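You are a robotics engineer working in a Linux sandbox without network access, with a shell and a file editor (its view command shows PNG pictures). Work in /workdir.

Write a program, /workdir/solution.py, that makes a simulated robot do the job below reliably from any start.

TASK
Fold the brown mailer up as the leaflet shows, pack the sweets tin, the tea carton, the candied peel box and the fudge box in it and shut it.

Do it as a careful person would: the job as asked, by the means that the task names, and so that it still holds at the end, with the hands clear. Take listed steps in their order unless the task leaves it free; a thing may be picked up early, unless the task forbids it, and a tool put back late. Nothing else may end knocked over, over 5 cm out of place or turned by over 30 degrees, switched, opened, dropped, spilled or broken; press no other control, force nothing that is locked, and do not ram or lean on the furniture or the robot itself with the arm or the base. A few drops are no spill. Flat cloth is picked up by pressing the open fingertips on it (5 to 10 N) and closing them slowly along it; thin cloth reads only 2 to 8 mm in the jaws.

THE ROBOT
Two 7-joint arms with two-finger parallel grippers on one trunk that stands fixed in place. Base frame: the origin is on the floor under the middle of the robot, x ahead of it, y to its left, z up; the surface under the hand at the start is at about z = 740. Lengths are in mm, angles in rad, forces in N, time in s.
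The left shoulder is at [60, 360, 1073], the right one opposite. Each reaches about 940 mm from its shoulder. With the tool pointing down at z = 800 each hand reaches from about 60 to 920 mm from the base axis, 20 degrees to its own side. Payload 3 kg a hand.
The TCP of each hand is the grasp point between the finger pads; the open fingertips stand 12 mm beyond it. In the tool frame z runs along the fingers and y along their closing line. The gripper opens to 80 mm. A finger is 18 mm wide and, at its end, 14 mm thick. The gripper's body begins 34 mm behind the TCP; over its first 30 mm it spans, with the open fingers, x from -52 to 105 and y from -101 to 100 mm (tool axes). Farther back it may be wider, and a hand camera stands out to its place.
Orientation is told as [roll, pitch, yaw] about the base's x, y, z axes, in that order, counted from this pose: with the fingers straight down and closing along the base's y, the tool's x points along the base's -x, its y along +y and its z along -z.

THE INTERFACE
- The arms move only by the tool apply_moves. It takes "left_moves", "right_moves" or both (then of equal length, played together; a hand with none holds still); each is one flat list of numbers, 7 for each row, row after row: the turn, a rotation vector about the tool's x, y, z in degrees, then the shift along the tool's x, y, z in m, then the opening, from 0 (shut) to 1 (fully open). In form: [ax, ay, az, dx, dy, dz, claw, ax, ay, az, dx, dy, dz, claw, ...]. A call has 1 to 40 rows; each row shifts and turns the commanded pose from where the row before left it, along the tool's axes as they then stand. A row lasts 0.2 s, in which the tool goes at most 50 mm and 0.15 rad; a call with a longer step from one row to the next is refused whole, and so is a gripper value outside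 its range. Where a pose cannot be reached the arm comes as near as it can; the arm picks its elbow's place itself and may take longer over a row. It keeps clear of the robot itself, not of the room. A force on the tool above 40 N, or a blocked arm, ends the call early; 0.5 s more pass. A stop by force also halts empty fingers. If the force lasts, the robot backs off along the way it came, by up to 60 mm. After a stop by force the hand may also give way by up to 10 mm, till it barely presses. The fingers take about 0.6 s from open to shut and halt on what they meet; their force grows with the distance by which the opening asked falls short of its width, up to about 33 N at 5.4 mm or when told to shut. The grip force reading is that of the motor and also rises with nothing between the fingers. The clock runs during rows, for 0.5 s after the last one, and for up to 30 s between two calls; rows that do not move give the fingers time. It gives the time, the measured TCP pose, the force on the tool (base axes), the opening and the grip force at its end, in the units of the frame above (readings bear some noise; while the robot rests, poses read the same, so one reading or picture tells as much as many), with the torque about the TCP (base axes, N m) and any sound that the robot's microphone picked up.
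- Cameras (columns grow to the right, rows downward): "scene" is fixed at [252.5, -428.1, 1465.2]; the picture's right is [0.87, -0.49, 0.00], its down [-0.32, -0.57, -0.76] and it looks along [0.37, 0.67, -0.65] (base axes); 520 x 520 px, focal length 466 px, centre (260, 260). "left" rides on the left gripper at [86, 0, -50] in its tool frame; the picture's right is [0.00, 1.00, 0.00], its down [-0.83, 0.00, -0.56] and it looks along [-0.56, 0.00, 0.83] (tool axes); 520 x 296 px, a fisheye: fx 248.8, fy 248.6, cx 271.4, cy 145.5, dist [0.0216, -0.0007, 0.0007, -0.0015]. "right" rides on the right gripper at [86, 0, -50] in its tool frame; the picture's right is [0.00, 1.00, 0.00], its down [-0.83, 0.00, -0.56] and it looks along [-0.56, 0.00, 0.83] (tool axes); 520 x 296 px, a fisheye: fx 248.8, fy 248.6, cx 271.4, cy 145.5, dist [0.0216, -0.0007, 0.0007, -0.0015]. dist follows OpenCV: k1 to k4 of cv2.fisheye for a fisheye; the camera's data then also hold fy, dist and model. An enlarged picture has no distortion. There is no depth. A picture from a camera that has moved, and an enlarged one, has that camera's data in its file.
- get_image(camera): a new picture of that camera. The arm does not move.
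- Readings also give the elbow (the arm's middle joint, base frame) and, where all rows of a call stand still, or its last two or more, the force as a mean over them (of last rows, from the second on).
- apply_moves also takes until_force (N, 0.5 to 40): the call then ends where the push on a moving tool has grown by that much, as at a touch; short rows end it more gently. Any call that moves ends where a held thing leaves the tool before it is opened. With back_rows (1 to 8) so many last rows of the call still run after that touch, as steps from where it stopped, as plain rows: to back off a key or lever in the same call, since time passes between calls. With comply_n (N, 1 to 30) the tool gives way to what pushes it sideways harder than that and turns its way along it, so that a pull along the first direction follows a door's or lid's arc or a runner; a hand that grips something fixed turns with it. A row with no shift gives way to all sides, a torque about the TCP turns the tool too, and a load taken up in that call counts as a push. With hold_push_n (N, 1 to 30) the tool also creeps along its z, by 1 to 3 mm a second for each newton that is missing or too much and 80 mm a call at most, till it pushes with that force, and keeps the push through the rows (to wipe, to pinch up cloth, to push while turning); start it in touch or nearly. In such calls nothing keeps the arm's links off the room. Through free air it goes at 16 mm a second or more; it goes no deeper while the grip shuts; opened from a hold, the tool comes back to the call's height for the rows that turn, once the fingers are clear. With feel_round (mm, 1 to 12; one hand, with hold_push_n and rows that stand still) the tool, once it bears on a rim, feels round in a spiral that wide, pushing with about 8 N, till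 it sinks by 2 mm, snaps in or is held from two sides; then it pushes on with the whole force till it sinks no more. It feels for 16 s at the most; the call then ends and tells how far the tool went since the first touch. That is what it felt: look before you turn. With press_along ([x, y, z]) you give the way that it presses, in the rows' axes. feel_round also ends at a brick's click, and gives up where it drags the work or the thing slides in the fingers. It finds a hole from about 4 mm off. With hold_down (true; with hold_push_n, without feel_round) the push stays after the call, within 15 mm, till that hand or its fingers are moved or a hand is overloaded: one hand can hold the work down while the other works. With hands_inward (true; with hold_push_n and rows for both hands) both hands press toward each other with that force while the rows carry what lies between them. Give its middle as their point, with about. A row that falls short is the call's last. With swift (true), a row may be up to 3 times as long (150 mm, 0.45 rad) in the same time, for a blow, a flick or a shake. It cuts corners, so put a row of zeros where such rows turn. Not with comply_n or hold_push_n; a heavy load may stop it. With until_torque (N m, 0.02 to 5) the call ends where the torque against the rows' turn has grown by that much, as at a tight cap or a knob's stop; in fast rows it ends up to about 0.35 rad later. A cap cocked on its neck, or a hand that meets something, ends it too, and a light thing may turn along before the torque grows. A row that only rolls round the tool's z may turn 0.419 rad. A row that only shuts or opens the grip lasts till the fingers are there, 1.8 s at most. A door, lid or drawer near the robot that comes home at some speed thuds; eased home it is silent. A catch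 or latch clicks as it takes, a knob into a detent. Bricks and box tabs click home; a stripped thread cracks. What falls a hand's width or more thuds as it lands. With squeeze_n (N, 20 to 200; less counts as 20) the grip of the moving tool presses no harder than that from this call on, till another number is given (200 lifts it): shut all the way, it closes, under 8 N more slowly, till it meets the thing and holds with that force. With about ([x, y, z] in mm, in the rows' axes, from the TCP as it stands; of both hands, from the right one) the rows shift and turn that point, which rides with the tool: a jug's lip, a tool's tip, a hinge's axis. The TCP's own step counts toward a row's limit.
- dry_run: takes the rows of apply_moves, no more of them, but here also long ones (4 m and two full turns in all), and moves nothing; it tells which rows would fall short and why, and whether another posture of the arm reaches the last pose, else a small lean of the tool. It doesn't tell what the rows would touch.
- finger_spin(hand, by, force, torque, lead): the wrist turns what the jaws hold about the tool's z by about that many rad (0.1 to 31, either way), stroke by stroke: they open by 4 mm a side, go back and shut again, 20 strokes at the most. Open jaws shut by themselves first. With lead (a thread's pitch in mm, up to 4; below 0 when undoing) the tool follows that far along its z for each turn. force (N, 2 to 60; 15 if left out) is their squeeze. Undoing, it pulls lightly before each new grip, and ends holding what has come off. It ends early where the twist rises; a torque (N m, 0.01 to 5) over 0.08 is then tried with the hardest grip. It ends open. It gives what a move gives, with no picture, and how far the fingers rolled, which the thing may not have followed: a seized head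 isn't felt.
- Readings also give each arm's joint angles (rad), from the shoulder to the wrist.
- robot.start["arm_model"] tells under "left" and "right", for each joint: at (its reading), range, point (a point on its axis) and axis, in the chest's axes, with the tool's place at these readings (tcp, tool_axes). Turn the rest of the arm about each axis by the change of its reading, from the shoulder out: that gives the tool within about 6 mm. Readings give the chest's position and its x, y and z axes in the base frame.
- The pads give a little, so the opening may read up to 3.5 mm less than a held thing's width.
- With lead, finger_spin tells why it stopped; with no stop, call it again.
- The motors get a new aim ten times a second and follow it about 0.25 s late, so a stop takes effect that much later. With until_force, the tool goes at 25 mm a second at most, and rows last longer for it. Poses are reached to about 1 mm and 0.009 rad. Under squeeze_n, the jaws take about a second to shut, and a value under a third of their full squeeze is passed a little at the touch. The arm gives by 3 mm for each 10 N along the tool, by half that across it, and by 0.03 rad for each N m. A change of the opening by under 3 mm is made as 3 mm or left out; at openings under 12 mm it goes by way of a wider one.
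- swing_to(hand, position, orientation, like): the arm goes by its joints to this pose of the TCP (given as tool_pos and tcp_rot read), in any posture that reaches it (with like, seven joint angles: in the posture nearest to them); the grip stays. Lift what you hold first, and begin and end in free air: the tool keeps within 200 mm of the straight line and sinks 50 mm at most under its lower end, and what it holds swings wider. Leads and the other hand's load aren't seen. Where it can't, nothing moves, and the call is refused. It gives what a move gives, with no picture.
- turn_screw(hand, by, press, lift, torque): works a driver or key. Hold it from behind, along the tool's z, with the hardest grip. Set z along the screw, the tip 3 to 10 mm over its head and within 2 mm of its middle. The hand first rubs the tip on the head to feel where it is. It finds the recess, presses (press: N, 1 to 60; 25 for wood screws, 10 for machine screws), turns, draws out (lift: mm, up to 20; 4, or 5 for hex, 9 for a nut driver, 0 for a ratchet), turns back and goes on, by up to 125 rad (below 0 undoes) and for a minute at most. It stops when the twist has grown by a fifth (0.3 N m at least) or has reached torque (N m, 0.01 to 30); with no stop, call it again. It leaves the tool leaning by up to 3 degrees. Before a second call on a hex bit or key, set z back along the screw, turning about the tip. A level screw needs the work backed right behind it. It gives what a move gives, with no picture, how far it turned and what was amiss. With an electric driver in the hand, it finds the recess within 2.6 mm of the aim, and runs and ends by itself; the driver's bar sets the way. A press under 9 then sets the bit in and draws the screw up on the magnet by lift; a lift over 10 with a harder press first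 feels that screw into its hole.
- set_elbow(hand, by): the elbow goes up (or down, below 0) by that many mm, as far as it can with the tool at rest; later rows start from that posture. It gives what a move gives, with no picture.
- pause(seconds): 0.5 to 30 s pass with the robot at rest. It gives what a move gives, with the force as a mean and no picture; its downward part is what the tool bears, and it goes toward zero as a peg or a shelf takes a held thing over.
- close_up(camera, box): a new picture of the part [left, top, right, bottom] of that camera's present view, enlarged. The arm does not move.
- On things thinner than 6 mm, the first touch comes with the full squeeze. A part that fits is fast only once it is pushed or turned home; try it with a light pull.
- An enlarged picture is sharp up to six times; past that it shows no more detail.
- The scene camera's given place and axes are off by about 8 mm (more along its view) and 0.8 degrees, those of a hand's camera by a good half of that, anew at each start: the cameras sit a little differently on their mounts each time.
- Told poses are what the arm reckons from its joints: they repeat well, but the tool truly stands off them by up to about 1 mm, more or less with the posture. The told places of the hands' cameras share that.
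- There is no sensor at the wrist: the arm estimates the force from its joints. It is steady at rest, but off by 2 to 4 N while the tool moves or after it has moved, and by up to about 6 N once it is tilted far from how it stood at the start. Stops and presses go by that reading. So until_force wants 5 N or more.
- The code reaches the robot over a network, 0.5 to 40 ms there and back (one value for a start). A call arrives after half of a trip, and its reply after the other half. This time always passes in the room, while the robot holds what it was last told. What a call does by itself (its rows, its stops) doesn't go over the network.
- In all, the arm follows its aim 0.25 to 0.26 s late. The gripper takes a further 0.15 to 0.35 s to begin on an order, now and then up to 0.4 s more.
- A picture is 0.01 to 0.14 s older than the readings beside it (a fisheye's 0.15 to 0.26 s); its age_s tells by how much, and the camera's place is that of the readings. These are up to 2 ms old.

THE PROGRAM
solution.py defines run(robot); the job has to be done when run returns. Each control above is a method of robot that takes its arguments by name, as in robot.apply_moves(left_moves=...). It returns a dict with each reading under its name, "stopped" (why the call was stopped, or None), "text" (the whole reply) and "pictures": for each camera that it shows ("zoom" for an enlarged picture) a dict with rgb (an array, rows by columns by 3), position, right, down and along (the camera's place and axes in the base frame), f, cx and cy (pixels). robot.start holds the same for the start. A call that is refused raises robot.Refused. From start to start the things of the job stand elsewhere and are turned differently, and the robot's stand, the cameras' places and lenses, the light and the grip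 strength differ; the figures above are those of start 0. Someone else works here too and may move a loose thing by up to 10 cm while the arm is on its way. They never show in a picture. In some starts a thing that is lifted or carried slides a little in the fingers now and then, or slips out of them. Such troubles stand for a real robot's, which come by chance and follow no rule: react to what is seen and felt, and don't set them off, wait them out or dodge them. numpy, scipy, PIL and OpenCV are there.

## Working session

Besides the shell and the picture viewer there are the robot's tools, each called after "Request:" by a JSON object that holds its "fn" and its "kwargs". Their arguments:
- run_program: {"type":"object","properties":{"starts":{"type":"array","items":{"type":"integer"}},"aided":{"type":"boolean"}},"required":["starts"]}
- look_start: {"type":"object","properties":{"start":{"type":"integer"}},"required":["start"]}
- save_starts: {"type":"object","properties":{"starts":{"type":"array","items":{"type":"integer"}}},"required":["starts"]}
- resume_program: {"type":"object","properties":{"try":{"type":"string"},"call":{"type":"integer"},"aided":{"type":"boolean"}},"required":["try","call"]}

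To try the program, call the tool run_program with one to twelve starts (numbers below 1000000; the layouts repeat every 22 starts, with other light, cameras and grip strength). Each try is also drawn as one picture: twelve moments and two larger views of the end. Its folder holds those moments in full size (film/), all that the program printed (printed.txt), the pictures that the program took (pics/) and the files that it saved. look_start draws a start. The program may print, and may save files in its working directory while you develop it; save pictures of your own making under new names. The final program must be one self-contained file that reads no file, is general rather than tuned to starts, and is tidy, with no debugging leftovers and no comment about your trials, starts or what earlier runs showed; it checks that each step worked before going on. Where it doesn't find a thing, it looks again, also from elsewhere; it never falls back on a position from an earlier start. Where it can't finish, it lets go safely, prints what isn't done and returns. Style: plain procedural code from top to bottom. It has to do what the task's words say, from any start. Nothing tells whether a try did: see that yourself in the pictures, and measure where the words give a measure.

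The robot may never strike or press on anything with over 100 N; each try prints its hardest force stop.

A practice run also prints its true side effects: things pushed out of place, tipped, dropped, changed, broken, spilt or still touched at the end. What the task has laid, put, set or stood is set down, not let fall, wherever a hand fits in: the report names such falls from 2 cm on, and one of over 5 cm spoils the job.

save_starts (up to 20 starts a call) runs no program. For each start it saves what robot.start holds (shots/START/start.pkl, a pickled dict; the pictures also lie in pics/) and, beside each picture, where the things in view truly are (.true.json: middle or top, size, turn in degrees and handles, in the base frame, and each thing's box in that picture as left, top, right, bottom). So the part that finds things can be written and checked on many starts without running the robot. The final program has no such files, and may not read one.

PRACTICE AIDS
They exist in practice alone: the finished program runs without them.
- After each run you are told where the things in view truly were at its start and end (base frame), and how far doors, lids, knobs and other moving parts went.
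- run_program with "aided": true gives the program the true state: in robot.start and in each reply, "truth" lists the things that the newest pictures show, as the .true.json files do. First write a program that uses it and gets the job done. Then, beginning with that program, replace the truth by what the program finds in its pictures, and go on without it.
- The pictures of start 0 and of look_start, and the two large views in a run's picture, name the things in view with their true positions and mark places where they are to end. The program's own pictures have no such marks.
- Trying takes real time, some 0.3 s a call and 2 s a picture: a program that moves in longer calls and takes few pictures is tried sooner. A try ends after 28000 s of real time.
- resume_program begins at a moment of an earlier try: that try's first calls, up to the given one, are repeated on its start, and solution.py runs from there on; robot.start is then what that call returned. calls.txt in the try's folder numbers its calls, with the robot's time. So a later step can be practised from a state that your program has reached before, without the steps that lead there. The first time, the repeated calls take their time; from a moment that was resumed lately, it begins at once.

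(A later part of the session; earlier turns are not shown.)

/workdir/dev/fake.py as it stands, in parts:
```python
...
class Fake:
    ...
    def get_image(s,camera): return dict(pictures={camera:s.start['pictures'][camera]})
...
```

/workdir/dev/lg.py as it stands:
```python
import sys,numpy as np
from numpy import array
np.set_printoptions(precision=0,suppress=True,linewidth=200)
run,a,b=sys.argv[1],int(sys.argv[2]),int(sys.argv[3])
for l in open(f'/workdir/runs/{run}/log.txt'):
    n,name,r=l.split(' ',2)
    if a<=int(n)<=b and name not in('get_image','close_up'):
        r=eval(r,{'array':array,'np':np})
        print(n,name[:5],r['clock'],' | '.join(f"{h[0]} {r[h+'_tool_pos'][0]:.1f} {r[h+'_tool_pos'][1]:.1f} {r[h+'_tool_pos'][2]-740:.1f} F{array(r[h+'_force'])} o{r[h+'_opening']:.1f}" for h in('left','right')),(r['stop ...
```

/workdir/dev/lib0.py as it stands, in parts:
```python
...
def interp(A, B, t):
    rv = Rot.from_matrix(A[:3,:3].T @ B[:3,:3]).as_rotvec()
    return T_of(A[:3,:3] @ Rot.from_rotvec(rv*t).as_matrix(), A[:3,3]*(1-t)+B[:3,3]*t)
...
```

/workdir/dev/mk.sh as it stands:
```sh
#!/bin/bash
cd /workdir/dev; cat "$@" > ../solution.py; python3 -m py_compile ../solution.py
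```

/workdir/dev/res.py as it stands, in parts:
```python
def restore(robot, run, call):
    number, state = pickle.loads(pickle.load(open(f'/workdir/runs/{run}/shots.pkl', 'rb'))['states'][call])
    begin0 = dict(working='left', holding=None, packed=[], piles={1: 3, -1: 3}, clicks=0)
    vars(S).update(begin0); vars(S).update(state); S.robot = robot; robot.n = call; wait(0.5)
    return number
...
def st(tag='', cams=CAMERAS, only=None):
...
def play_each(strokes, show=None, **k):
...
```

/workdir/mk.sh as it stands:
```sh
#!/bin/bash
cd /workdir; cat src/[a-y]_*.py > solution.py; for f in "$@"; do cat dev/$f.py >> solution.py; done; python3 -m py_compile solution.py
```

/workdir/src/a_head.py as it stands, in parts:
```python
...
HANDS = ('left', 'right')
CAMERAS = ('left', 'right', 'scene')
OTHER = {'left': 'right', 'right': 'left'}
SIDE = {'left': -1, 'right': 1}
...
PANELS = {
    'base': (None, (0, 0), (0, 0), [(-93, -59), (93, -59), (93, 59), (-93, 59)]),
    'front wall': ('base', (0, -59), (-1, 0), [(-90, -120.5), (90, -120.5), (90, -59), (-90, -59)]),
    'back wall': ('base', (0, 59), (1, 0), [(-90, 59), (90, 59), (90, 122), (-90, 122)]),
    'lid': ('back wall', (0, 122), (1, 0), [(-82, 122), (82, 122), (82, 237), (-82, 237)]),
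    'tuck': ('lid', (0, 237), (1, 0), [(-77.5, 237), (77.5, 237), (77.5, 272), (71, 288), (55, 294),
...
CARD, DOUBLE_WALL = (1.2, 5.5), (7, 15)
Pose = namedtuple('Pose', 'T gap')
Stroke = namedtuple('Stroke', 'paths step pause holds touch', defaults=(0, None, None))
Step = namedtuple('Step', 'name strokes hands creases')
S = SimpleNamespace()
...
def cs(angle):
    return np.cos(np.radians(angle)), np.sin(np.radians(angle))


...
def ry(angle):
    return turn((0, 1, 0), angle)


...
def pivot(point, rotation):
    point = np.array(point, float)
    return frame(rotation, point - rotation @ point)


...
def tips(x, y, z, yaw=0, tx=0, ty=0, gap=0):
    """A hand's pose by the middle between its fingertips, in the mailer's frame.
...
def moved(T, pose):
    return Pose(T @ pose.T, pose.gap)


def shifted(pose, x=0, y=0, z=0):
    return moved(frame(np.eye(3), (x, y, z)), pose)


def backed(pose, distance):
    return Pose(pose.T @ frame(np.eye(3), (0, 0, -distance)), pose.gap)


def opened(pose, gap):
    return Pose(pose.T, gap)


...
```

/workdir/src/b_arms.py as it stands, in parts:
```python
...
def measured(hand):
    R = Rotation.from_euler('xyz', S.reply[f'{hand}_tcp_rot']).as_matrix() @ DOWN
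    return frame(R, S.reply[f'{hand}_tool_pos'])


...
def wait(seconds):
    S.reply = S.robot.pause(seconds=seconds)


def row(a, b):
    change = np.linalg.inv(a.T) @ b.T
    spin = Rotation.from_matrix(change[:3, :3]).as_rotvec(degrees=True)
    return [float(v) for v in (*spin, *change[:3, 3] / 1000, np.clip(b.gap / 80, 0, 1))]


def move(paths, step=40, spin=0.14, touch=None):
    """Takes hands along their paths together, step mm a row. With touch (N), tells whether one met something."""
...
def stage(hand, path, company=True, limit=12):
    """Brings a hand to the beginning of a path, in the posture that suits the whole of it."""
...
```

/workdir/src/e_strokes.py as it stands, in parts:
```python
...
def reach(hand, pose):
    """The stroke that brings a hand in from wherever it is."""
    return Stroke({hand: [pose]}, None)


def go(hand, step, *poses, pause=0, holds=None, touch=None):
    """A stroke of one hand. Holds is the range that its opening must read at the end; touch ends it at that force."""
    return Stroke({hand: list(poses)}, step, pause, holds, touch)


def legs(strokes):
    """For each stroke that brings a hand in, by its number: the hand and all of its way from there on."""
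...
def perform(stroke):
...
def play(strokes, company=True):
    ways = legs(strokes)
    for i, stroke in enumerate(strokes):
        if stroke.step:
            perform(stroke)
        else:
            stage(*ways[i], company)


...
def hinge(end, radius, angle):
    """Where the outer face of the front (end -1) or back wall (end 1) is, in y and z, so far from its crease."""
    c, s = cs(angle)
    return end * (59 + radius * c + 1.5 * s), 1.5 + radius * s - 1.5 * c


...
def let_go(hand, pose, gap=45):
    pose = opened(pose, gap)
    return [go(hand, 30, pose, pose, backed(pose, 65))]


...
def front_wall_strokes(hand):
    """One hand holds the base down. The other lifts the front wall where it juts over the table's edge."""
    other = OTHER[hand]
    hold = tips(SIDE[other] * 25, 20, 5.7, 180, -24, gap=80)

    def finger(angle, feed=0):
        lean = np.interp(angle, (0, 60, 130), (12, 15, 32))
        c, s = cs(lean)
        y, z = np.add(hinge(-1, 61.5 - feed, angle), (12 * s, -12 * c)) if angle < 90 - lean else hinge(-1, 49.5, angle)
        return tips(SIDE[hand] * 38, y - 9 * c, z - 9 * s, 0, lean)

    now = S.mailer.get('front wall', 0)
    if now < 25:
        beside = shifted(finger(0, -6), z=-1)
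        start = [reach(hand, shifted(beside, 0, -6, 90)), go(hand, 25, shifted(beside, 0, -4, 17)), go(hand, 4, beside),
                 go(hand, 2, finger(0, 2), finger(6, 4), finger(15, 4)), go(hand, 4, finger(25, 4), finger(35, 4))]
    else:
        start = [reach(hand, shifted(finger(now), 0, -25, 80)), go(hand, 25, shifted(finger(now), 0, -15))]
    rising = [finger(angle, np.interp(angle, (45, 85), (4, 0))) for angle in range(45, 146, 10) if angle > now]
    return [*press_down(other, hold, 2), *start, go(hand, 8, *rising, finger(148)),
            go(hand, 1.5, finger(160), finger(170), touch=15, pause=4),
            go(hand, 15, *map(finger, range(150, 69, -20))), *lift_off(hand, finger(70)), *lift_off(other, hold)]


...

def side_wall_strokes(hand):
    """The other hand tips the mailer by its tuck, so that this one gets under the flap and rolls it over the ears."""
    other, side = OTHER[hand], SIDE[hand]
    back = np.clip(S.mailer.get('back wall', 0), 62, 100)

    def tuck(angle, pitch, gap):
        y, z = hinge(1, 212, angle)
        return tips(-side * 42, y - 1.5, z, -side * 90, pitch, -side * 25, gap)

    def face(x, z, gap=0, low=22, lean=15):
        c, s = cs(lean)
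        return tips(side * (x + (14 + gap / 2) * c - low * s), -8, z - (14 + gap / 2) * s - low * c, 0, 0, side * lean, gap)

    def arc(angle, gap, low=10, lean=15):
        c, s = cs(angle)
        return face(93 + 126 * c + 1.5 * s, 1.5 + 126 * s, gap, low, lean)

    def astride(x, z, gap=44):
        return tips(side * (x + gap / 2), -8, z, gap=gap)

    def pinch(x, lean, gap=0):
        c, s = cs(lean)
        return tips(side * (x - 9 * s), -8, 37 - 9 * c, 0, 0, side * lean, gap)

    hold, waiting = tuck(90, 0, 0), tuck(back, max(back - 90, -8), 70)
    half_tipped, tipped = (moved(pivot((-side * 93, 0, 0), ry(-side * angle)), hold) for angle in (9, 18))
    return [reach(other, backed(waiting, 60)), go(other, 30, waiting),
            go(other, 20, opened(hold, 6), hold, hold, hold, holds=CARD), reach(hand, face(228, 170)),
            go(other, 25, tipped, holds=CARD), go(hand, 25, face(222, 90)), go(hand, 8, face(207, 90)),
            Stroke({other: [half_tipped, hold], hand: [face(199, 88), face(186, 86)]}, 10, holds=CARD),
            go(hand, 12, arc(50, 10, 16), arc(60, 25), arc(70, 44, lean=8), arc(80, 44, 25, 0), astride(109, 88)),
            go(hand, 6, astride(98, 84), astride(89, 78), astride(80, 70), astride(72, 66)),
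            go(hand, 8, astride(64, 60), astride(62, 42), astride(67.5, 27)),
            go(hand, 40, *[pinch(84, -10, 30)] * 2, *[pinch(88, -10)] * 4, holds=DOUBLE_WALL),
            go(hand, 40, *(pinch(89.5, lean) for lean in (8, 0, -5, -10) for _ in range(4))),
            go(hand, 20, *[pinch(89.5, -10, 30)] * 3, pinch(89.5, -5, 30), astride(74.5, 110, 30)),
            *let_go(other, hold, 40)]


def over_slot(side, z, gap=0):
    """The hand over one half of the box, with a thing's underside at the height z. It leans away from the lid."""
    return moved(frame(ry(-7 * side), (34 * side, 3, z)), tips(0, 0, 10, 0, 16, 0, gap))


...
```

```bash
cd /workdir; grep -l "click" runs/*/printed.txt | head -20; for f in $(grep -l "click" runs/*/printed.txt | head -4); do echo == $f; grep -B9 -A5 -m1 click $f | cut -c1-230; done; grep -v "^While\|STOP" runs/075_start2/printed.txt | cut -c1-200
```

```text
runs/030_start2/printed.txt
runs/061_start4/printed.txt
runs/062_start4/printed.txt
runs/073_start1/printed.txt
runs/073_start11/printed.txt
runs/073_start13/printed.txt
runs/073_start7/printed.txt
== runs/030_start2/printed.txt
[a] t=82.5 |l [-84.7  -8.1  28.5] F[ 2 -1  4] o30.4/0 |r [ 39.1 -60.3  43.7] F[-2  0  5] o2.8/30 liw=59 low=90 lwt=99 lfe=93 fw=90 rfe=-1 lbe=0 rwt=1 M[ 0.1 -1.   2. ] -94/0
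[b] t=83.9 |l [-91.   -7.8  31.5] F[-7  0 10] o11.3/30 |r [ 39.6 -60.6  43.6] F[0 1 3] o2.8/30 liw=111 low=90 lwt=69 lfe=90 fw=89 rfe=-1 lbe=0 rwt=1 M[ 1.1 -0.9  1. ] -94/0
[8] t=85.2 |l [-88.2  -7.4  31.4] F[-2 -2  8] o10.3/30 |r [ 40.  -60.4  43.5] F[2 0 6] o2.8/31 liw=120 low=90 lwt=60 lfe=90 fw=89 rfe=-1 lbe=0 rwt=1 M[ 1.1 -0.9  2. ] -94/0
[0] t=86.2 |l [-89.6  -7.4  30.8] F[-2 -1  7] o9.0/30 |r [ 39.8 -60.2  43.4] F[0 0 5] o2.8/30 liw=110 low=90 lwt=70 lfe=90 fw=90 rfe=-1 lbe=0 rwt=1 M[ 1.1 -0.9  1. ] -94/0
[-5] t=87.1 |l [-90.2  -7.4  30.4] F[-1  1  3] o9.7/30 |r [ 39.8 -60.1  43.4] F[ 2 -1  8] o2.8/30 liw=105 low=90 lwt=75 lfe=90 fw=90 rfe=-1 lbe=0 rwt=1 M[ 1.1 -0.9  1. ] -94/0
   NOTE ['heard: click, click']
[-10] t=88.1 |l [-91.   -7.5  30.2] F[-3 -1  4] o11.0/30 |r [ 39.7 -60.2  43.4] F[1 0 6] o2.8/30 liw=100 low=90 lwt=81 lfe=90 fw=90 rfe=-1 lbe=0 rwt=1 M[ 0.1 -1.   1. ] -94/0
[-14] t=89.1 |l [-91.3  -7.5  30. ] F[-2 -2  5] o12.4/30 |r [ 39.8 -60.   43.4] F[0 0 6] o2.8/30 liw=97 low=90 lwt=83 lfe=90 fw=90 rfe=-1 lbe=0 rwt=1 M[ 1.1 -0.9  1. ] -94/0
[open] t=91.5 |l [-91.2  -7.6  30.3] F[-1  1  0] o29.9/0 |r [ 39.1 -60.3  43.5] F[2 0 6] o2.8/30 liw=98 low=90 lwt=82 lfe=90 fw=90 rfe=-1 lbe=0 rwt=1 M[ 0.1 -1.   2. ] -94/0
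[away] t=93.2 |l [-88.3  -8.8  90. ] F[-1  0  0] o29.9/0 |r [ 39.2 -60.4  43.5] F[ 1 -1  6] o2.8/30 lwt=82 fw=90 liw=98 low=90 lfe=90 rfe=-1 rwt=1 lbe=0 M[ 0.1 -1.   2. ] -94/0
== runs/061_start4/printed.txt
[raised] t=199.6 |l [-132.1   -8.1   88.1] F[-3  0  2] o44.2/0 |r [ 42.8  59.  215.5] F[1 1 2] o2.6/25 liw=9 lwt=15 low=83 lfe=88 lbe=89 l=4 fw=84 bw=86 M[ 4.1 -4.9  3. ] -91/1
[over1] t=201.3 |l [-111.7   -7.5   79.5] F[-3 -1  4] o43.8/0 |r [ 42.9  59.  215.3] F[2 1 2] o2.6/25 lwt=39 liw=12 low=90 lfe=90 lbe=90 l=4 fw=84 bw=86 M[ 4.1 -4.9  3. ] -91/1
[over2] t=202.8 |l [-94.9  -7.7  67.1] F[-3  1  3] o43.8/0 |r [ 42.9  59.  215.3] F[2 1 2] o2.6/25 lwt=80 liw=10 low=90 lfe=90 lbe=90 l=4 fw=84 bw=87 M[ 4.1 -4.9  3. ] -91/1
[down] t=204.5 |l [-83.7  -7.8  43.7] F[0 1 4] o44.5/0 |r [ 42.6  58.8 215.2] F[1 1 1] o2.6/24 lwt=91 low=90 liw=43 lfe=90 lbe=90 fw=84 bw=86 l=3 M[ 3.1 -4.9  3. ] -91/1
[down2] t=205.6 |l [-89.8  -8.6  27.5] F[1 1 1] o44.8/1 |r [ 42.1  58.8 213.9] F[0 0 0] o2.6/25 low=90 liw=60 lwt=93 lfe=90 lbe=90 fw=85 bw=87 l=3 M[ 0.1 -6.   2. ] -91/0
[a] t=206.8 |l [-85.9  -7.8  28.4] F[1 2 0] o30.1/2 |r [ 42.1  59.1 213.6] F[-2  0 -1] o2.6/25 liw=62 low=89 lwt=95 lfe=89 lbe=89 tf=1 fw=85 bw=87 l=2 M[-1.9 -6.   2. ] -91/0
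[b] t=208.6 |l [-90.7  -7.9  28.7] F[-3  2  3] o11.5/25 |r [ 42.6  59.2 213.9] F[2 1 0] o2.6/25 liw=110 low=90 lwt=70 lfe=90 lbe=90 fw=86 bw=87 l=3 M[ 1.1 -5.   2. ] -91/0
[8] t=209.9 |l [-89.1  -7.9  28.2] F[ 1 -1  2] o10.6/24 |r [ 41.3  59.  214.7] F[-1  0  2] o2.6/25 liw=114 low=90 lwt=66 lfe=90 lbe=90 tf=1 fw=86 bw=87 l=2 M[ 1.1 -6.   2. ] -91/1
[0] t=210.8 |l [-90.7  -7.7  27.8] F[-1  1  0] o9.3/21 |r [ 42.1  59.2 213.7] F[1 1 0] o2.6/24 liw=105 low=90 lwt=75 lfe=90 lbe=90 tf=1 fw=86 bw=87 l=2 M[ 0.1 -5.   2. ] -91/0
   NOTE ['heard: click, click']
[-5] t=211.7 |l [-91.3  -7.5  27.6] F[-2  2  0] o9.9/22 |r [ 42.4  59.3 213.6] F[ 2 -1 -1] o2.6/25 liw=101 low=90 lwt=80 lfe=90 lbe=90 tf=0 fw=86 bw=87 l=2 M[ 0.1 -5.   2. ] -91/0
[-10] t=212.6 |l [-91.9  -7.8  27.7] F[-2  1  0] o11.2/25 |r [ 42.6  59.3 213.7] F[ 1 -1  0] o2.6/25 liw=101 low=90 lwt=80 lfe=90 lbe=90 tf=0 fw=86 bw=87 l=2 M[ 0.1 -5.   2. ] -91/0
[-14] t=213.5 |l [-92.3  -7.9  27.9] F[-3  1  0] o12.5/25 |r [ 42.7  59.2 214.1] F[1 0 0] o2.6/25 liw=101 low=90 lwt=80 lfe=90 lbe=90 tf=0 fw=86 bw=87 l=2 M[ 0.1 -5.   2. ] -91/0
[open] t=214.8 |l [-91.9  -7.5  28.6] F[-1  1  0] o29.4/0 |r [ 41.6  58.7 213.7] F[-1  1 -2] o2.6/25 liw=100 low=90 lwt=80 lfe=90 lbe=90 tf=0 fw=88 bw=88 l=2 M[-0.9 -5.   2. ] -91/0
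[away] t=216.5 |l [-89.9  -8.2  90.4] F[-1  1  1] o29.4/0 |r [ 41.9  58.9 213.6] F[ 0  1 -2] o2.6/25 lwt=80 tf=1 liw=100 low=90 lfe=90 lbe=90 l=1 fw=88 bw=88 M[-0.9 -4.   2. ] -91/0
== runs/062_start4/printed.txt
[touch] t=233.0 |l [-111.5   59.2  219.2] F[0 0 2] o2.6/25 |r [215.7  -8.2  65.8] F[3 0 1] o0.0/20 tf=1 rwt=1 row=2 l=1 rbe=73 bw=89 M[-9.9 -3.2 29. ] -91/17
[engaged] t=235.1 |l [-43.6  60.4 216.6] F[-4  1  7] o2.6/24 |r [194.4  -7.9  61.5] F[3 0 0] o0.0/19 riw=14 tf=2 rwt=21 row=21 l=3 rbe=74 rfe=85 bw=86 fw=88 M[-7.9 -5.1  4. ] -91/1
[80] t=237.2 |l [-42.   59.6 214.9] F[-1  1  4] o2.6/24 |r [152.6  -7.4 101.9] F[ 1 -1  2] o44.2/0 riw=12 tf=2 rwt=25 row=62 rfe=87 rbe=86 l=1 lwt=80 bw=87 fw=88 M[-3.9 -5.1  2. ] -91/1
[raised] t=238.3 |l [-42.1  59.6 214.8] F[0 0 4] o2.6/25 |r [130.7  -8.2  87.9] F[1 0 1] o44.2/0 riw=7 rwt=18 tf=2 row=82 rfe=89 rbe=89 l=1 fw=88 bw=87 M[-2.9 -5.1  2. ] -91/1
[over2] t=240.7 |l [-42.3  59.6 214.6] F[-1  1  4] o2.6/25 |r [94.3 -7.4 67.4] F[ 2 -1  5] o44.2/0 rwt=82 riw=8 row=90 tf=1 rfe=90 rbe=90 l=1 fw=88 bw=88 M[-3.9 -5.1  2. ] -92/1
[down2] t=242.6 |l [-41.5  59.2 213.5] F[2 0 1] o2.6/25 |r [88.9 -7.8 28.1] F[-2  0  4] o44.8/1 row=90 riw=54 rwt=99 rfe=90 rbe=90 tf=2 fw=88 bw=88 l=1 M[ 0.1 -5.   2. ] -91/0
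[b] t=244.5 |l [-42.9  59.7 213.2] F[-1  0  0] o2.6/25 |r [90.  -7.2 29.9] F[1 0 4] o11.2/26 riw=108 row=90 rwt=72 rfe=90 rbe=90 tf=1 fw=88 bw=87 l=2 M[-1.9 -4.   2. ] -91/0
[8] t=245.8 |l [-41.4  59.4 214. ] F[ 2 -1  2] o2.6/25 |r [88.5 -8.3 29.3] F[-4  1  3] o10.6/24 riw=113 row=90 rwt=67 rfe=90 rbe=90 tf=2 fw=88 bw=87 l=1 M[-0.9 -5.   2. ] -91/0
[0] t=246.7 |l [-41.9  59.5 213.5] F[ 1  0 -1] o2.6/25 |r [89.6 -8.1 28.7] F[ 0 -1  4] o9.3/25 riw=102 row=90 rwt=78 rfe=90 rbe=90 tf=2 fw=88 bw=88 l=1 M[-0.9 -5.   2. ] -91/0
   NOTE ['heard: click, click']
[-5] t=247.6 |l [-41.9  59.6 213.6] F[ 0  0 -1] o2.6/25 |r [90.2 -8.2 28.6] F[ 1 -2  2] o9.9/25 riw=100 row=90 rwt=80 rfe=90 rbe=90 tf=2 fw=88 bw=88 l=1 M[-0.9 -5.   2. ] -91/0
[-10] t=248.6 |l [-42.   59.6 213.6] F[-1  0 -1] o2.6/25 |r [91.1 -7.9 28.7] F[1 0 1] o11.2/25 riw=100 row=90 rwt=80 rfe=90 rbe=90 tf=2 fw=88 bw=88 l=1 M[ 0.1 -4.   2. ] -91/0
[open] t=250.1 |l [-41.6  59.7 213.3] F[ 1  1 -2] o2.6/25 |r [91.  -7.9 28.5] F[-1 -1  1] o30.4/0 riw=99 row=90 rwt=80 rfe=90 rbe=90 tf=1 fw=89 bw=89 l=0 M[ 0. -2.  2.] -91/0
[away] t=251.6 |l [-41.8  59.5 213.4] F[ 1  1 -1] o2.6/25 |r [89.2 -7.6 90.3] F[-1  0 -4] o30.4/0 rwt=80 tf=1 riw=99 row=90 rfe=90 rbe=90 fw=89 bw=89 M[-1. -1.  2.] -91/0
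== runs/073_start1/printed.txt
[11 t=12] survey (434.0,127.0,-100.0)  tilt 0 clicks 0
   shove {'left': ('notch', -1, 1), 'right': ('notch', 1, 1)} 3 3 0.0
[28 t=37] raising the front wall (412.0,111.0,-92.0)  tilt 0 clicks 0
   NOTE 38 apply_moves ['stopped in row 24 (right hand): the force on the tool passed its limit at 47 N (the readings are from after the stop); the commanded pose is now the m']
While raising the front wall: stopped in row 24 (right hand): the force on the tool passed its limit at 47 N (the readings are from after the stop).
[49 t=76] raising the front wall (465.0,92.0,-83.0) rfe=-9 fw=79 lfe=-9 tilt 0 clicks 0
[11] survey (564.6,153.6,-95.3)   | off -0.7,1.5,-0.3 {'swe': (546, 437, -1), 'tea': (646, 496, 42), 'can': (756, 468, 83), 'fud': (747, 364, 178)}
-- 0 at call 11
[28 t=35] q0.72 (512.0,140.0,-90.0)    | off -0.0,1.0,-0.0
[50 t=84] q0.69 (521.5,140.5,-89.4) fw=84 lfe=-14 rfe=-13   | off -0.5,1.5,-0.4
-- 1 at call 50
[83 t=154] q0.74 (518.9,141.3,-88.3) fw=83 lfe=-12 rfe=-13 bw=77   | off -0.2,1.9,-0.3
-- 2 at call 83
[106 t=204] q0.73 (529.6,140.5,-91.1) fw=76 lfe=85 rfe=-13 bw=71 lbe=74   | off -0.5,1.6,-0.1
-- 3 at call 106
[128 t=249] q0.73 (531.5,140.0,-90.7) fw=80 lfe=85 rfe=78 bw=71 lbe=74 rbe=74   | off -0.0,1.5,0.3
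-- 4 at call 128
[154 t=299] q0.73 (522.9,136.5,-90.6) fw=83 lfe=90 rfe=76 bw=87 lbe=90 rbe=73 low=91 lwt=61 liw=45   | off 0.4,1.9,0.4 lwt!77 liw!102
[180 t=348] q0.71 (520.9,135.7,-90.8) fw=87 lfe=89 rfe=74 bw=89 lbe=88 rbe=73 low=90 lwt=126 liw=40 c2  | off 0.2,1.9,0.2 lwt!78 liw!101
[206 t=396] q0.71 (519.9,136.1,-91.0) fw=88 lfe=88 rfe=74 bw=90 lbe=86 rbe=73 low=88 lwt=130 c4  | off -0.2,1.9,0.0 lwt!78 liw!101
[232 t=445] q0.75 (518.8,136.1,-91.1) fw=88 lfe=87 rfe=73 bw=90 lbe=85 rbe=73 low=87 lwt=131 c6  | off -0.2,1.8,-0.1 lwt!78 liw!101 lbe!90
Stopped, as rolling the left side wall over did not work. Not done: rolling the left side wall over, rolling the right side wall over, packing the goods, folding the left wing, folding the right wing,
real 1029 cpu 43 clock 450.8
```

```bash
cd /workdir; grep -B14 -m1 "fw=92" runs/0[56]*/printed.txt | cut -c1-220 | head -24; python3 dev/lg.py 075_start3 50 66; ls pics | head -50
```

```text
runs/056_start4/printed.txt-[145] t=21.8 |l [-25.7  22.1   5.9] F[-1  5 10] o80.0/0 |r [ 36.7 -28.   29.7] F[ 1 -2  6] o0.0/19 fw=138 rfe=-6 lfe=-6 M[-0.3  4.   1. ] -93/0
runs/056_start4/printed.txt-[150] t=22.7 |l [-25.7  22.1   5.9] F[-1  5 10] o80.0/0 |r [ 36.8 -25.7  27.2] F[ 3 -3 10] o0.0/20 fw=142 rfe=-13 lfe=-13 M[-0.3  4.   1. ] -93/0
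runs/056_start4/printed.txt-[155] t=23.6 |l [-25.7  22.1   5.9] F[-1  5 10] o80.0/0 |r [ 36.7 -23.8  24.9] F[ 4 -5 12] o0.0/20 fw=145 rfe=-22 lfe=-22 M[-0.3  4.   1. ] -93/0
runs/056_start4/printed.txt-[160] t=24.5 |l [-25.8  21.9   5.9] F[-2  5 10] o80.0/0 |r [ 36.7 -22.6  23.1] F[ 5 -5 18] o0.0/19 fw=148 rfe=-30 lfe=-30 M[-0.3  4.   1. ] -93/0
runs/056_start4/printed.txt-[165] t=25.4 |l [-25.8  21.7   5.9] F[-2  5 10] o80.0/0 |r [ 36.6 -21.7  21.7] F[ 6 -7 23] o0.0/20 fw=150 rfe=-40 lfe=-40 M[-0.3  4.   1. ] -93/0
runs/056_start4/printed.txt-[170] t=26.3 |l [-25.8  21.6   5.9] F[-1  5 10] o80.0/0 |r [ 36.6 -20.   19.2] F[ 7 -7 27] o0.0/20 fw=156 rfe=-58 lfe=-62 M[-0.3  4.   1. ] -93/0
runs/056_start4/printed.txt-[held] t=30.9 |l [-25.8  21.7   5.9] F[-2  5 10] o80.0/0 |r [ 36.5 -19.9  19.1] F[ 6 -7 27] o0.0/20 fw=157 rfe=-58 lfe=-64 M[-0.3  4.   1. ] -93/0
runs/056_start4/printed.txt:[rel] t=33.4 |l [-25.9  21.2   6. ] F[-1  3 11] o80.0/0 |r [ 37.8 -82.6  45.2] F[0 1 0] o0.0/20 fw=92 rfe=-31 lfe=-34 M[-0.3  4.   1. ] -93/0
50 swing 76.4 l 416.8 294.3 96.6 F[ 1.  2. -2.] o79.7 | r 485.3 56.3 232.3 F[-2.  0.  2.] o79.9  
51 apply 77.5 l 417.0 293.6 21.6 F[-1.  2. -2.] o79.7 | r 484.9 56.4 232.4 F[-2. -2.  2.] o79.9  
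52 apply 78.9 l 416.6 294.4 17.6 F[-3.  4. 18.] o79.7 | r 484.8 56.4 232.5 F[-2. -2.  1.] o79.9  
53 swing 83.7 l 416.6 294.4 17.6 F[-3.  4. 18.] o79.7 | r 268.6 196.4 87.1 F[-1.  0.  2.] o79.9  
54 apply 85.6 l 416.7 294.4 17.6 F[-3.  4. 18.] o79.7 | r 268.1 196.6 87.5 F[-3.  1.  2.] o0.0  
55 apply 86.7 l 416.7 294.4 17.6 F[-3.  4. 19.] o79.7 | r 270.0 197.2 14.1 F[-2.  0.  2.] o0.0  
56 apply 88.3 l 416.7 294.4 17.6 F[-2.  4. 18.] o79.7 | r 273.9 197.9 -2.6 F[-2. -2.  2.] o0.0  
57 apply 91.6 l 418.0 294.6 17.7 F[ 0.  4. 16.] o79.7 | r 282.7 199.6 11.7 F[-8. -3. -2.] o0.0  
58 apply 93.3 l 418.2 294.6 17.7 F[ 1.  4. 16.] o79.7 | r 290.2 201.0 30.2 F[-10.  -1.   0.] o0.0  
59 apply 98.4 l 418.3 294.6 17.7 F[ 2.  4. 16.] o79.7 | r 373.5 220.6 39.1 F[-8. -3. 11.] o0.0  
60 apply 101.0 l 418.0 294.5 18.0 F[-2.  2.  3.] o79.7 | r 377.6 221.9 36.9 F[-4.  0.  9.] o0.0 stopped in row 10 (right hand) 
61 pause 105.5 l 418.2 294.5 18.0 F[-1.  2.  1.] o79.7 | r 377.6 221.8 36.8 F[-4.  1.  9.] o0.0  
62 apply 107.8 l 418.4 294.6 18.0 F[-0.  1.  1.] o79.7 | r 320.9 208.3 55.7 F[-4.  0. -0.] o0.0  
63 apply 108.9 l 418.3 294.6 18.0 F[-1.  2.  0.] o79.7 | r 321.1 207.4 134.7 F[-2.  0.  1.] o0.0  
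64 apply 110.0 l 417.8 294.9 95.9 F[-1.  2.  1.] o79.7 | r 320.8 208.0 134.5 F[-1. -0.  2.] o0.0  
65 swing 115.0 l 417.6 294.8 95.9 F[-1.  2.  0.] o79.7 | r 485.3 57.3 232.2 F[-2.  0.  2.] o0.0  
66 apply 116.5 l 417.6 294.8 95.9 F[-1.  2.  0.] o79.7 | r 485.3 57.3 232.2 F[-3.  0.  2.] o79.7  
a.png
b.png
c.png
mont0.png
mont1.png
```

```bash
cd /workdir; cat >> dev/res.py <<'EOF'
def from_truth():
    S.robot.fresh = {}
    for c in CAMERAS: S.robot.get_image(camera=c)
    T = S.robot.fresh; t = T['brown mailer']
    S.mailer = dict(S.mailer, x=t['centre'][0], y=t['centre'][1], yaw=t['yaw'])
    for k, v in T.items():
        c = k[13:].replace('lid wing', 'wing').replace('tuck flap', 'tuck')
        if 'now' in v and c in PANELS: S.mailer[c] = v['now']
    S.aim = {h: measured(h) for h in HANDS}; S.gap = {h: S.reply[h + '_opening'] for h in HANDS}
EOF
cat > dev/s2.py <<'EOF'

def main(robot):
    restore(robot, '075_start3', 13); from_truth(); hand = 'right'
    strokes = front_wall_strokes(hand)
    def finger(angle, feed=0):
        lean = np.interp(angle, (0, 60, 130), (12, 15, 32))
        c, s = cs(lean)
        y, z = np.add(hinge(-1, 61.5 - feed, angle), (12 * s, -12 * c)) if angle < 90 - lean else hinge(-1, 49.5, angle)
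        return tips(SIDE[hand] * 38, y - 9 * c, z - 9 * s, 0, lean)
    play_each(strokes[:9], (6, 7, 8))
    for top, hold in ((150, 4), (150, 8), (150, 16), (150, 0.5), (150, 0.5), (158, 8)):
        move({hand: [finger(a) for a in range(90, top, 15)] + [finger(top)]} if hold != 4 else {hand: [finger(top)]}, 8); wait(hold); st(('held', top, hold))
        move({hand: [finger(a) for a in range(top, 69, -20)]}, 15); st('rel')
    wait(20); st('later')
EOF
./mk.sh tail0 res s2
```

```text
(no output)
```

Request:
{"fn": "resume_program", "kwargs": {"try": "075_start3", "call": 49, "aided": true}}

```text
start 3: the program ran to its end; ended at 92 s after 16 calls; force stops 2, the hardest at 40 N; side effects: gift box is still touched; picture: runs/082_start3/film.png
truly, at the start (base frame, mm): brown mailer middle [483.0, 257.0, 741.0], turned -78.0 degrees; sweets tin middle [398.0, 614.0, 750.0], turned 36.0 degrees; brown mailer inside top [487.0, 257.0, 743.0], turned -78.0 degrees; tea carton middle [526.0, 605.0, 750.0], turned -81.0 degrees; candied peel box middle [636.0, 611.0, 749.0], turned 126.0 degrees; fudge box middle [610.0, 477.0, 750.0], turned 104.0 degrees; brown mailer right wall top middle [517.0, 100.0, 741.0], turned to 0.0 degrees (shut 90.0, open 0.0); brown mailer right inner wall middle [524.0, 67.0, 741.0], turned to 0.0 degrees (shut 90.0, open 0.0); brown mailer right outer wall middle [509.0, 135.0, 741.0], turned to -0.0 degrees (shut 90.0, open 0.0); brown mailer right front ear middle [420.0, 124.0, 741.0], turned to -0.0 degrees (shut 90.0, open 0.0); holder side middle [467.0, -85.0, 766.0], turned -90.0 degrees; holder side middle [421.0, -85.0, 766.0], turned -90.0 degrees; brown mailer right back ear middle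 [595.0, 162.0, 741.0], turned to 0.0 degrees (shut 90.0, open 0.0); brown mailer left inner wall middle [441.0, 446.0, 741.0], turned to 0.0 degrees (shut 90.0, open 0.0); holder side middle [375.0, -85.0, 766.0], turned -90.0 degrees; brown mailer left wall top middle [448.0, 413.0, 741.0], turned to 0.0 degrees (shut 90.0, open 0.0)
truly, at the end (base frame, mm): brown mailer middle [403.0, 264.0, 741.0], turned -77.0 degrees; sweets tin middle [398.0, 614.0, 750.0], turned 36.0 degrees; brown mailer inside top [407.0, 265.0, 743.0], turned -77.0 degrees; tea carton middle [526.0, 605.0, 750.0], turned -81.0 degrees; candied peel box middle [636.0, 611.0, 749.0], turned 126.0 degrees; fudge box middle [610.0, 477.0, 750.0], turned 104.0 degrees; brown mailer front wall middle [315.0, 244.0, 742.0], turned to 1.2 degrees (shut 90.0, open 0.0); brown mailer back wall middle [491.0, 284.0, 741.0], turned to -0.0 degrees (shut 90.0, open 0.0); brown mailer right front ear middle [341.0, 131.0, 742.0], turned to 0.1 degrees (shut 90.0, open 0.0); brown mailer left outer wall middle [375.0, 386.0, 742.0], turned to 0.0 degrees (shut 90.0, open 0.0); brown mailer left back ear middle [464.0, 397.0, 742.0], turned to 0.1 degrees (shut 90.0, open 0.0); brown mailer left wall top middle [367.0, 420.0, 742.0], turned to 0.1 degrees (shut 90.0, open 0.0); brown mailer left front ear middle [290.0, 358.0, 742.0], turned to 0.0 degrees (shut 90.0, open 0.0); brown mailer right outer wall middle [430.0, 142.0, 742.0], turned to 0.0 degrees (shut 90.0, open 0.0); brown mailer right back ear middle [515.0, 171.0, 742.0], turned to 0.0 degrees (shut 90.0, open 0.0); brown mailer lid middle [578.0, 304.0, 742.0], turned to 0.1 degrees (shut 90.0, open 0.0)
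truly, parts that move: brown mailer right wall top turns from 90 (shut) to 0 (open) degrees: 0 at the start, 0 to 0 on the way, 0 at the end; brown mailer right inner wall turns from 90 (shut) to 0 (open) degrees: 0 at the start, 0 to 0 on the way, 0 at the end; brown mailer right outer wall turns from 90 (shut) to 0 (open) degrees: -0 at the start, -0 to -0 on the way, 0 at the end; brown mailer right front ear turns from 90 (shut) to 0 (open) degrees: -0 at the start, -0 to 0.1 on the way, 0.1 at the end; brown mailer right back ear turns from 90 (shut) to 0 (open) degrees: 0 at the start, 0 to 0 on the way, 0 at the end; brown mailer left inner wall turns from 90 (shut) to 0 (open) degrees: 0 at the start, 0 to 0 on the way, -0 at the end; brown mailer left wall top turns from 90 (shut) to 0 (open) degrees: 0 at the start, 0 to 0.1 on the way, 0.1 at the end; brown mailer left outer wall turns from 90 (shut) to 0 (open) degrees: -0 at the start, -0 to 0.1 on the way, 0 at the end
   STOP 26 apply_moves stopped in row 10 (left hand): the force on the tool passed its limit at 40 N (the reading
[6 trouble 29] l[-25 22 7] F[-2 1 0] o79.7 | r[ 38 -125 -9] F[ 0 -3 0] o0.0 | M(0.8,3.9,1.0) 
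Traceback (most recent call last):
  File "solution.py", line 1888, in run
    try: globals().get('main', _run)(spy)
         ~~~~~~~~~~~~~~~~~~~~~~~~~~~^^^^^
  File "solution.py", line 1939, in main
    play_each(strokes[:9], (6, 7, 8))
    ~~~~~~~~~^^^^^^^^^^^^^^^^^^^^^^^^
  File "solution.py", line 1917, in play_each
    else: perform(stroke)
          ~~~~~~~^^^^^^^^
  File "solution.py", line 932, in perform
    move(stroke.paths, stroke.step, spin, stroke.touch)
    ~~~~^^^^^^^^^^^^^^^^^^^^^^^^^^^^^^^^^^^^^^^^^^^^^^^
  File "solution.py", line 1872, in move
    r = _move(paths, step, spin, touch)
  File "solution.py", line 439, in move
    return halt(part)
  File "solution.py", line 461, in halt
    raise (Slip if 'left the tool' in why else Trouble)(why.split(';')[0])
<run_path>.Trouble: stopped in row 10 (left hand): the force on the tool passed its limit at 40 N (the readings are from after the stop)

real 43 cpu 1 clock 91.9
```

Request:
{"fn": "resume_program", "kwargs": {"try": "075_start3", "call": 49, "aided": true}}

```text
start 3: the program ran to its end; ended at 190 s after 82 calls; force stops 0; side effects: gift box is still touched; picture: runs/083_start3/film.png
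truly, at the start (base frame, mm): brown mailer middle [483.0, 257.0, 741.0], turned -78.0 degrees; sweets tin middle [398.0, 614.0, 750.0], turned 36.0 degrees; brown mailer inside top [487.0, 257.0, 743.0], turned -78.0 degrees; tea carton middle [526.0, 605.0, 750.0], turned -81.0 degrees; candied peel box middle [636.0, 611.0, 749.0], turned 126.0 degrees; fudge box middle [610.0, 477.0, 750.0], turned 104.0 degrees; brown mailer right wall top middle [517.0, 100.0, 741.0], turned to 0.0 degrees (shut 90.0, open 0.0); brown mailer right inner wall middle [524.0, 67.0, 741.0], turned to 0.0 degrees (shut 90.0, open 0.0); brown mailer right outer wall middle [509.0, 135.0, 741.0], turned to -0.0 degrees (shut 90.0, open 0.0); brown mailer right front ear middle [420.0, 124.0, 741.0], turned to -0.0 degrees (shut 90.0, open 0.0); holder side middle [467.0, -85.0, 766.0], turned -90.0 degrees; holder side middle [421.0, -85.0, 766.0], turned -90.0 degrees; brown mailer right back ear middle [595.0, 162.0, 741.0], turned to 0.0 degrees (shut 90.0, open 0.0); brown mailer left inner wall middle [441.0, 446.0, 741.0], turned to 0.0 degrees (shut 90.0, open 0.0); holder side middle [375.0, -85.0, 766.0], turned -90.0 degrees; brown mailer left wall top middle [448.0, 413.0, 741.0], turned to 0.0 degrees (shut 90.0, open 0.0)
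truly, at the end (base frame, mm): brown mailer middle [402.0, 264.0, 741.0], turned -77.0 degrees; sweets tin middle [398.0, 614.0, 750.0], turned 36.0 degrees; brown mailer inside top [406.0, 265.0, 743.0], turned -77.0 degrees; tea carton middle [526.0, 605.0, 750.0], turned -81.0 degrees; candied peel box middle [636.0, 611.0, 749.0], turned 126.0 degrees; brown mailer front wall middle [343.0, 250.0, 773.0], turned to 88.0 degrees (shut 90.0, open 0.0); brown mailer back wall middle [490.0, 284.0, 741.0], turned to 0.0 degrees (shut 90.0, open 0.0); brown mailer right front ear middle [362.0, 136.0, 771.0], turned to -14.4 degrees (shut 90.0, open 0.0); brown mailer left outer wall middle [374.0, 386.0, 741.0], turned to 0.0 degrees (shut 90.0, open 0.0); brown mailer left back ear middle [463.0, 397.0, 742.0], turned to 0.1 degrees (shut 90.0, open 0.0); brown mailer left front ear middle [311.0, 361.0, 771.0], turned to -14.4 degrees (shut 90.0, open 0.0); brown mailer left wall top middle [366.0, 420.0, 742.0], turned to 0.1 degrees (shut 90.0, open 0.0); brown mailer right outer wall middle [429.0, 142.0, 742.0], turned to 0.0 degrees (shut 90.0, open 0.0); brown mailer right back ear middle [514.0, 170.0, 742.0], turned to 0.0 degrees (shut 90.0, open 0.0); brown mailer lid middle [577.0, 303.0, 742.0], turned to -0.0 degrees (shut 90.0, open 0.0); brown mailer right wall top middle [437.0, 108.0, 742.0], turned to -0.0 degrees (shut 90.0, open 0.0)
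truly, parts that move: brown mailer right wall top turns from 90 (shut) to 0 (open) degrees: 0 at the start, 0 to 0 on the way, -0 at the end; brown mailer right inner wall turns from 90 (shut) to 0 (open) degrees: 0 at the start, 0 to 0 on the way, -0 at the end; brown mailer right outer wall turns from 90 (shut) to 0 (open) degrees: -0 at the start, -0 to -0 on the way, 0 at the end; brown mailer right front ear turns from 90 (shut) to 0 (open) degrees: -0 at the start, -30.8 to 0.1 on the way, -14.4 at the end; brown mailer right back ear turns from 90 (shut) to 0 (open) degrees: 0 at the start, 0 to 0 on the way, 0 at the end; brown mailer left inner wall turns from 90 (shut) to 0 (open) degrees: 0 at the start, 0 to 0 on the way, -0 at the end; brown mailer left wall top turns from 90 (shut) to 0 (open) degrees: 0 at the start, 0 to 0.1 on the way, 0.1 at the end; brown mailer left outer wall turns from 90 (shut) to 0 (open) degrees: -0 at the start, -0 to 0.1 on the way, 0 at the end
[6 29] l[-25 21 7] F[-4 2 18] o79.7 | r[ 38 -124 1] F[ 0 -8 -1] o0.0 | fw=13 M(0.4,2.0,1.0) 
[7 33] l[-25 22 7] F[-3 3 18] o79.7 | r[ 38 -116 19] F[ 1 -8 1] o0.0 | fw=31 M(0.6,2.9,1.0) 
[8 37] l[-25 22 7] F[-3 3 17] o79.7 | r[ 37 -28 29] F[ 1 -7 10] o0.0 | fw=140 rfe=-10 lfe=-10 M(0.6,2.9,1.0) 
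[('held', 150, 4) 42] l[-25 22 7] F[-3 3 17] o79.7 | r[ 37 -26 27] F[ 0 -7 10] o0.0 | fw=142 rfe=-16 lfe=-16 M(0.6,2.9,1.0) 
[rel 46] l[-25 22 7] F[-4 2 17] o79.7 | r[ 38 -87 45] F[ 1 -4 2] o0.0 | fw=83 rfe=-4 lfe=-4 M(0.6,2.9,1.0) 
[('held', 150, 8) 51] l[-25 22 7] F[-3 3 18] o79.7 | r[ 37 -26 27] F[ 3 -6 9] o0.0 | fw=143 rfe=-19 lfe=-19 M(0.6,2.9,1.0) 
[rel 55] l[-25 22 7] F[-3 2 17] o79.7 | r[ 37 -88 45] F[-1 -4 0] o0.0 | fw=85 rfe=-7 lfe=-7 M(0.6,2.9,1.0) 
[('held', 150, 16) 60] l[-25 22 7] F[-3 3 17] o79.7 | r[ 38 -27 26] F[ 0 -8 9] o0.0 | fw=144 rfe=-20 lfe=-20 M(0.6,2.9,1.0) 
[rel 64] l[-25 22 7] F[-3 2 18] o79.7 | r[ 38 -88 45] F[ 1 -2 3] o0.0 | fw=86 rfe=-8 lfe=-8 M(0.6,2.9,1.0) 
[('held', 150, 0.5) 69] l[-25 22 7] F[-3 3 17] o79.7 | r[ 38 -27 26] F[ 1 -8 10] o0.0 | fw=143 rfe=-19 lfe=-19 M(0.6,2.9,1.0) 
[rel 73] l[-25 22 7] F[-3 3 17] o79.7 | r[ 38 -87 46] F[ 0 -3 1] o0.0 | fw=86 rfe=-8 lfe=-8 M(0.6,2.9,1.0) 
[('held', 150, 0.5) 78] l[-25 22 7] F[-3 2 17] o79.7 | r[ 38 -27 27] F[ 0 -7 8] o0.0 | fw=142 rfe=-18 lfe=-18 M(0.6,2.9,1.0) 
[rel 82] l[-25 22 7] F[-4 2 17] o79.7 | r[ 38 -88 46] F[-1 -4 0] o0.0 | fw=86 rfe=-8 lfe=-8 M(0.6,2.9,1.0) 
[('held', 158, 8) 87] l[-25 22 7] F[-3 3 17] o79.7 | r[ 38 -25 23] F[ 4 -7 17] o0.0 | fw=148 rfe=-31 lfe=-31 M(0.6,2.9,1.0) 
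[rel 91] l[-25 22 7] F[-2 3 16] o79.7 | r[ 38 -82 48] F[ 0 -3 2] o0.0 | fw=88 rfe=-14 lfe=-14 M(0.6,2.9,1.0) 
[later 95] l[-25 22 7] F[-3 2 18] o79.7 | r[ 38 -82 48] F[ 0 -3 2] o0.0 | fw=88 rfe=-14 lfe=-14 M(0.6,2.9,1.0) 
real 304 cpu 2 clock 189.8
```

```bash
cd /workdir; python3 - <<'EOF'
p='src/e_strokes.py'; s=open(p).read()
s=s.replace('''go(hand, 1.5, finger(160), finger(170), touch=15, pause=4),''','''go(hand, 3, finger(158), pause=4),''')
a=s.index('def side_wall_strokes'); b=s.index('def over_slot')
s=s[:a]+'''def side_wall_strokes(hand):
    """The other hand tips the mailer by its tuck, so that this one gets under the flap and rolls it over the ears."""
    other, side = OTHER[hand], SIDE[hand]
    back = np.clip(S.mailer.get('back wall', 0), 62, 91)

    def tuck(angle, gap=0, down=0):
        y, z = hinge(1, 212 - down, angle)
        return tips(-side * 42, y - 1.5, z, -side * 90, max(angle - 90, -8), -side * 25, gap)

    def face(x, z, gap=0, low=22, lean=15):
        c, s = cs(lean)
        return tips(side * (x + (14 + gap / 2) * c - low * s), -8, z - (14 + gap / 2) * s - low * c, 0, 0, side * lean, gap)

    def arc(angle, gap, low=10, lean=15):
        c, s = cs(angle)
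        return face(93 + 126 * c + 1.5 * s, 1.5 + 126 * s, gap, low, lean)

    def astride(x, z, gap):
        return tips(side * (x + gap / 2), -8, z, gap=gap)

    def pinch(x, lean, gap=0):
        c, s = cs(lean)
        return tips(side * (x - 9 * s), -8, 37 - 9 * c, 0, 0, side * lean, gap)

    def front(y, z=52):
        return tips(side * 70, y, z, 0, 5, side * 15)

    taken, hold = tuck(max(back, 82)), tuck(91, 0, 2)
    half_tipped, tipped = (moved(pivot((-side * 93, 0, 0), ry(-side * angle)), hold) for angle in (9, 18))
    strokes = [reach(other, backed(tuck(back, 70), 60)), go(other, 30, tuck(back, 70)),
               go(other, 20, opened(taken, 6), taken, taken, taken, holds=CARD),
               go(other, 10, shifted(taken, z=-2), hold, holds=CARD)]
    if S.mailer.get('front wall', 0) < 87:
        strokes += [reach(hand, front(-100, 110)), go(hand, 30, front(-95)), go(hand, 6, front(-68.5), pause=1),
                    go(hand, 30, front(-90), front(-100, 110))]
    rocking = go(hand, 40, *(pinch(89.5, lean) for lean in (8, 0, -5, -10) for _ in range(4)))._replace(till_click=True)
    return [*strokes, reach(hand, face(228, 170)),
            go(other, 25, tipped, holds=CARD), go(hand, 25, face(222, 90)), go(hand, 8, face(207, 90)),
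            Stroke({other: [half_tipped, hold], hand: [face(199, 88), face(186, 86)]}, 10, holds=CARD),
            go(hand, 12, arc(50, 10, 16), arc(60, 25), arc(70, 44, 14, 8), arc(80, 44, 18, 0), astride(109, 110, 44)),
            go(hand, 8, astride(92, 106, 48), astride(76, 97, 54), astride(62, 84, 56), astride(60, 73, 52)),
            go(hand, 6, astride(68, 65, 46), astride(65, 59, 46), astride(62, 42, 44), astride(67.5, 27, 44)),
            go(hand, 40, *[pinch(84, -10, 30)] * 2, *[pinch(88, -10)] * 4, holds=DOUBLE_WALL), rocking, rocking, rocking,
            go(hand, 20, *[pinch(89.5, -10, 30)] * 3, pinch(89.5, -5, 30), astride(74.5, 110, 30)),
            *let_go(other, hold, 40)]


'''+s[b:]
s=s.replace('''def go(hand, step, *poses, pause=0, holds=None, touch=None):
    """A stroke of one hand. Holds is the range that its opening must read at the end; touch ends it at that force."""
    return Stroke({hand: list(poses)}, step, pause, holds, touch)''','''def go(hand, step, *poses, **options):
    """A stroke of one hand, step mm a row."""
    return Stroke({hand: list(poses)}, step, **options)''')
s=s.replace(")._replace(till_click=True)",", till_click=True)").replace("for _ in range(4)), till_click","for _ in range(4)), till_click")
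s=s.replace("move(stroke.paths, stroke.step, spin, stroke.touch)","move(stroke.paths, stroke.step, spin)")
s=s.replace('''    ways = legs(strokes)
    for i, stroke in enumerate(strokes):
        if stroke.step:
            perform(stroke)
        else:
            stage(*ways[i], company)
''','''    ways, S.clicks = legs(strokes), 0
    for i, stroke in enumerate(strokes):
        if not stroke.step:
            stage(*ways[i], company)
        elif not (stroke.till_click and S.clicks > 1):
            perform(stroke)
''')
open(p,'w').write(s)
p='src/a_head.py'; s=open(p).read()
s=s.replace("Stroke = namedtuple('Stroke', 'paths step pause holds touch', defaults=(0, None, None))","""# A stroke may end with a pause, or with a check of the opening, and may be left out once the tabs have clicked.
Stroke = namedtuple('Stroke', 'paths step pause holds till_click', defaults=(0, None, False))""")
open(p,'w').write(s)
p='dev/res.py'; s=open(p).read()
s=s.replace("            else: perform(stroke)","            elif stroke.till_click and S.clicks > 1: continue\n            else: perform(stroke)")
open(p,'w').write(s)
EOF
grep -n "rocking =" src/e_strokes.py
cat > dev/s1.py <<'EOF'

def main(robot):
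    restore(robot, '075_start3', 162); hand = 'left'
    strokes = side_wall_strokes(hand)
    play_each(strokes, (2, 3, 6, 7, 12, 13, 14, 15, 16, 17, 18, 19, 20, 21))
EOF
./mk.sh tail0 res s1
```

```text
248:    rocking = go(hand, 40, *(pinch(89.5, lean) for lean in (8, 0, -5, -10) for _ in range(4)), till_click=True)
```

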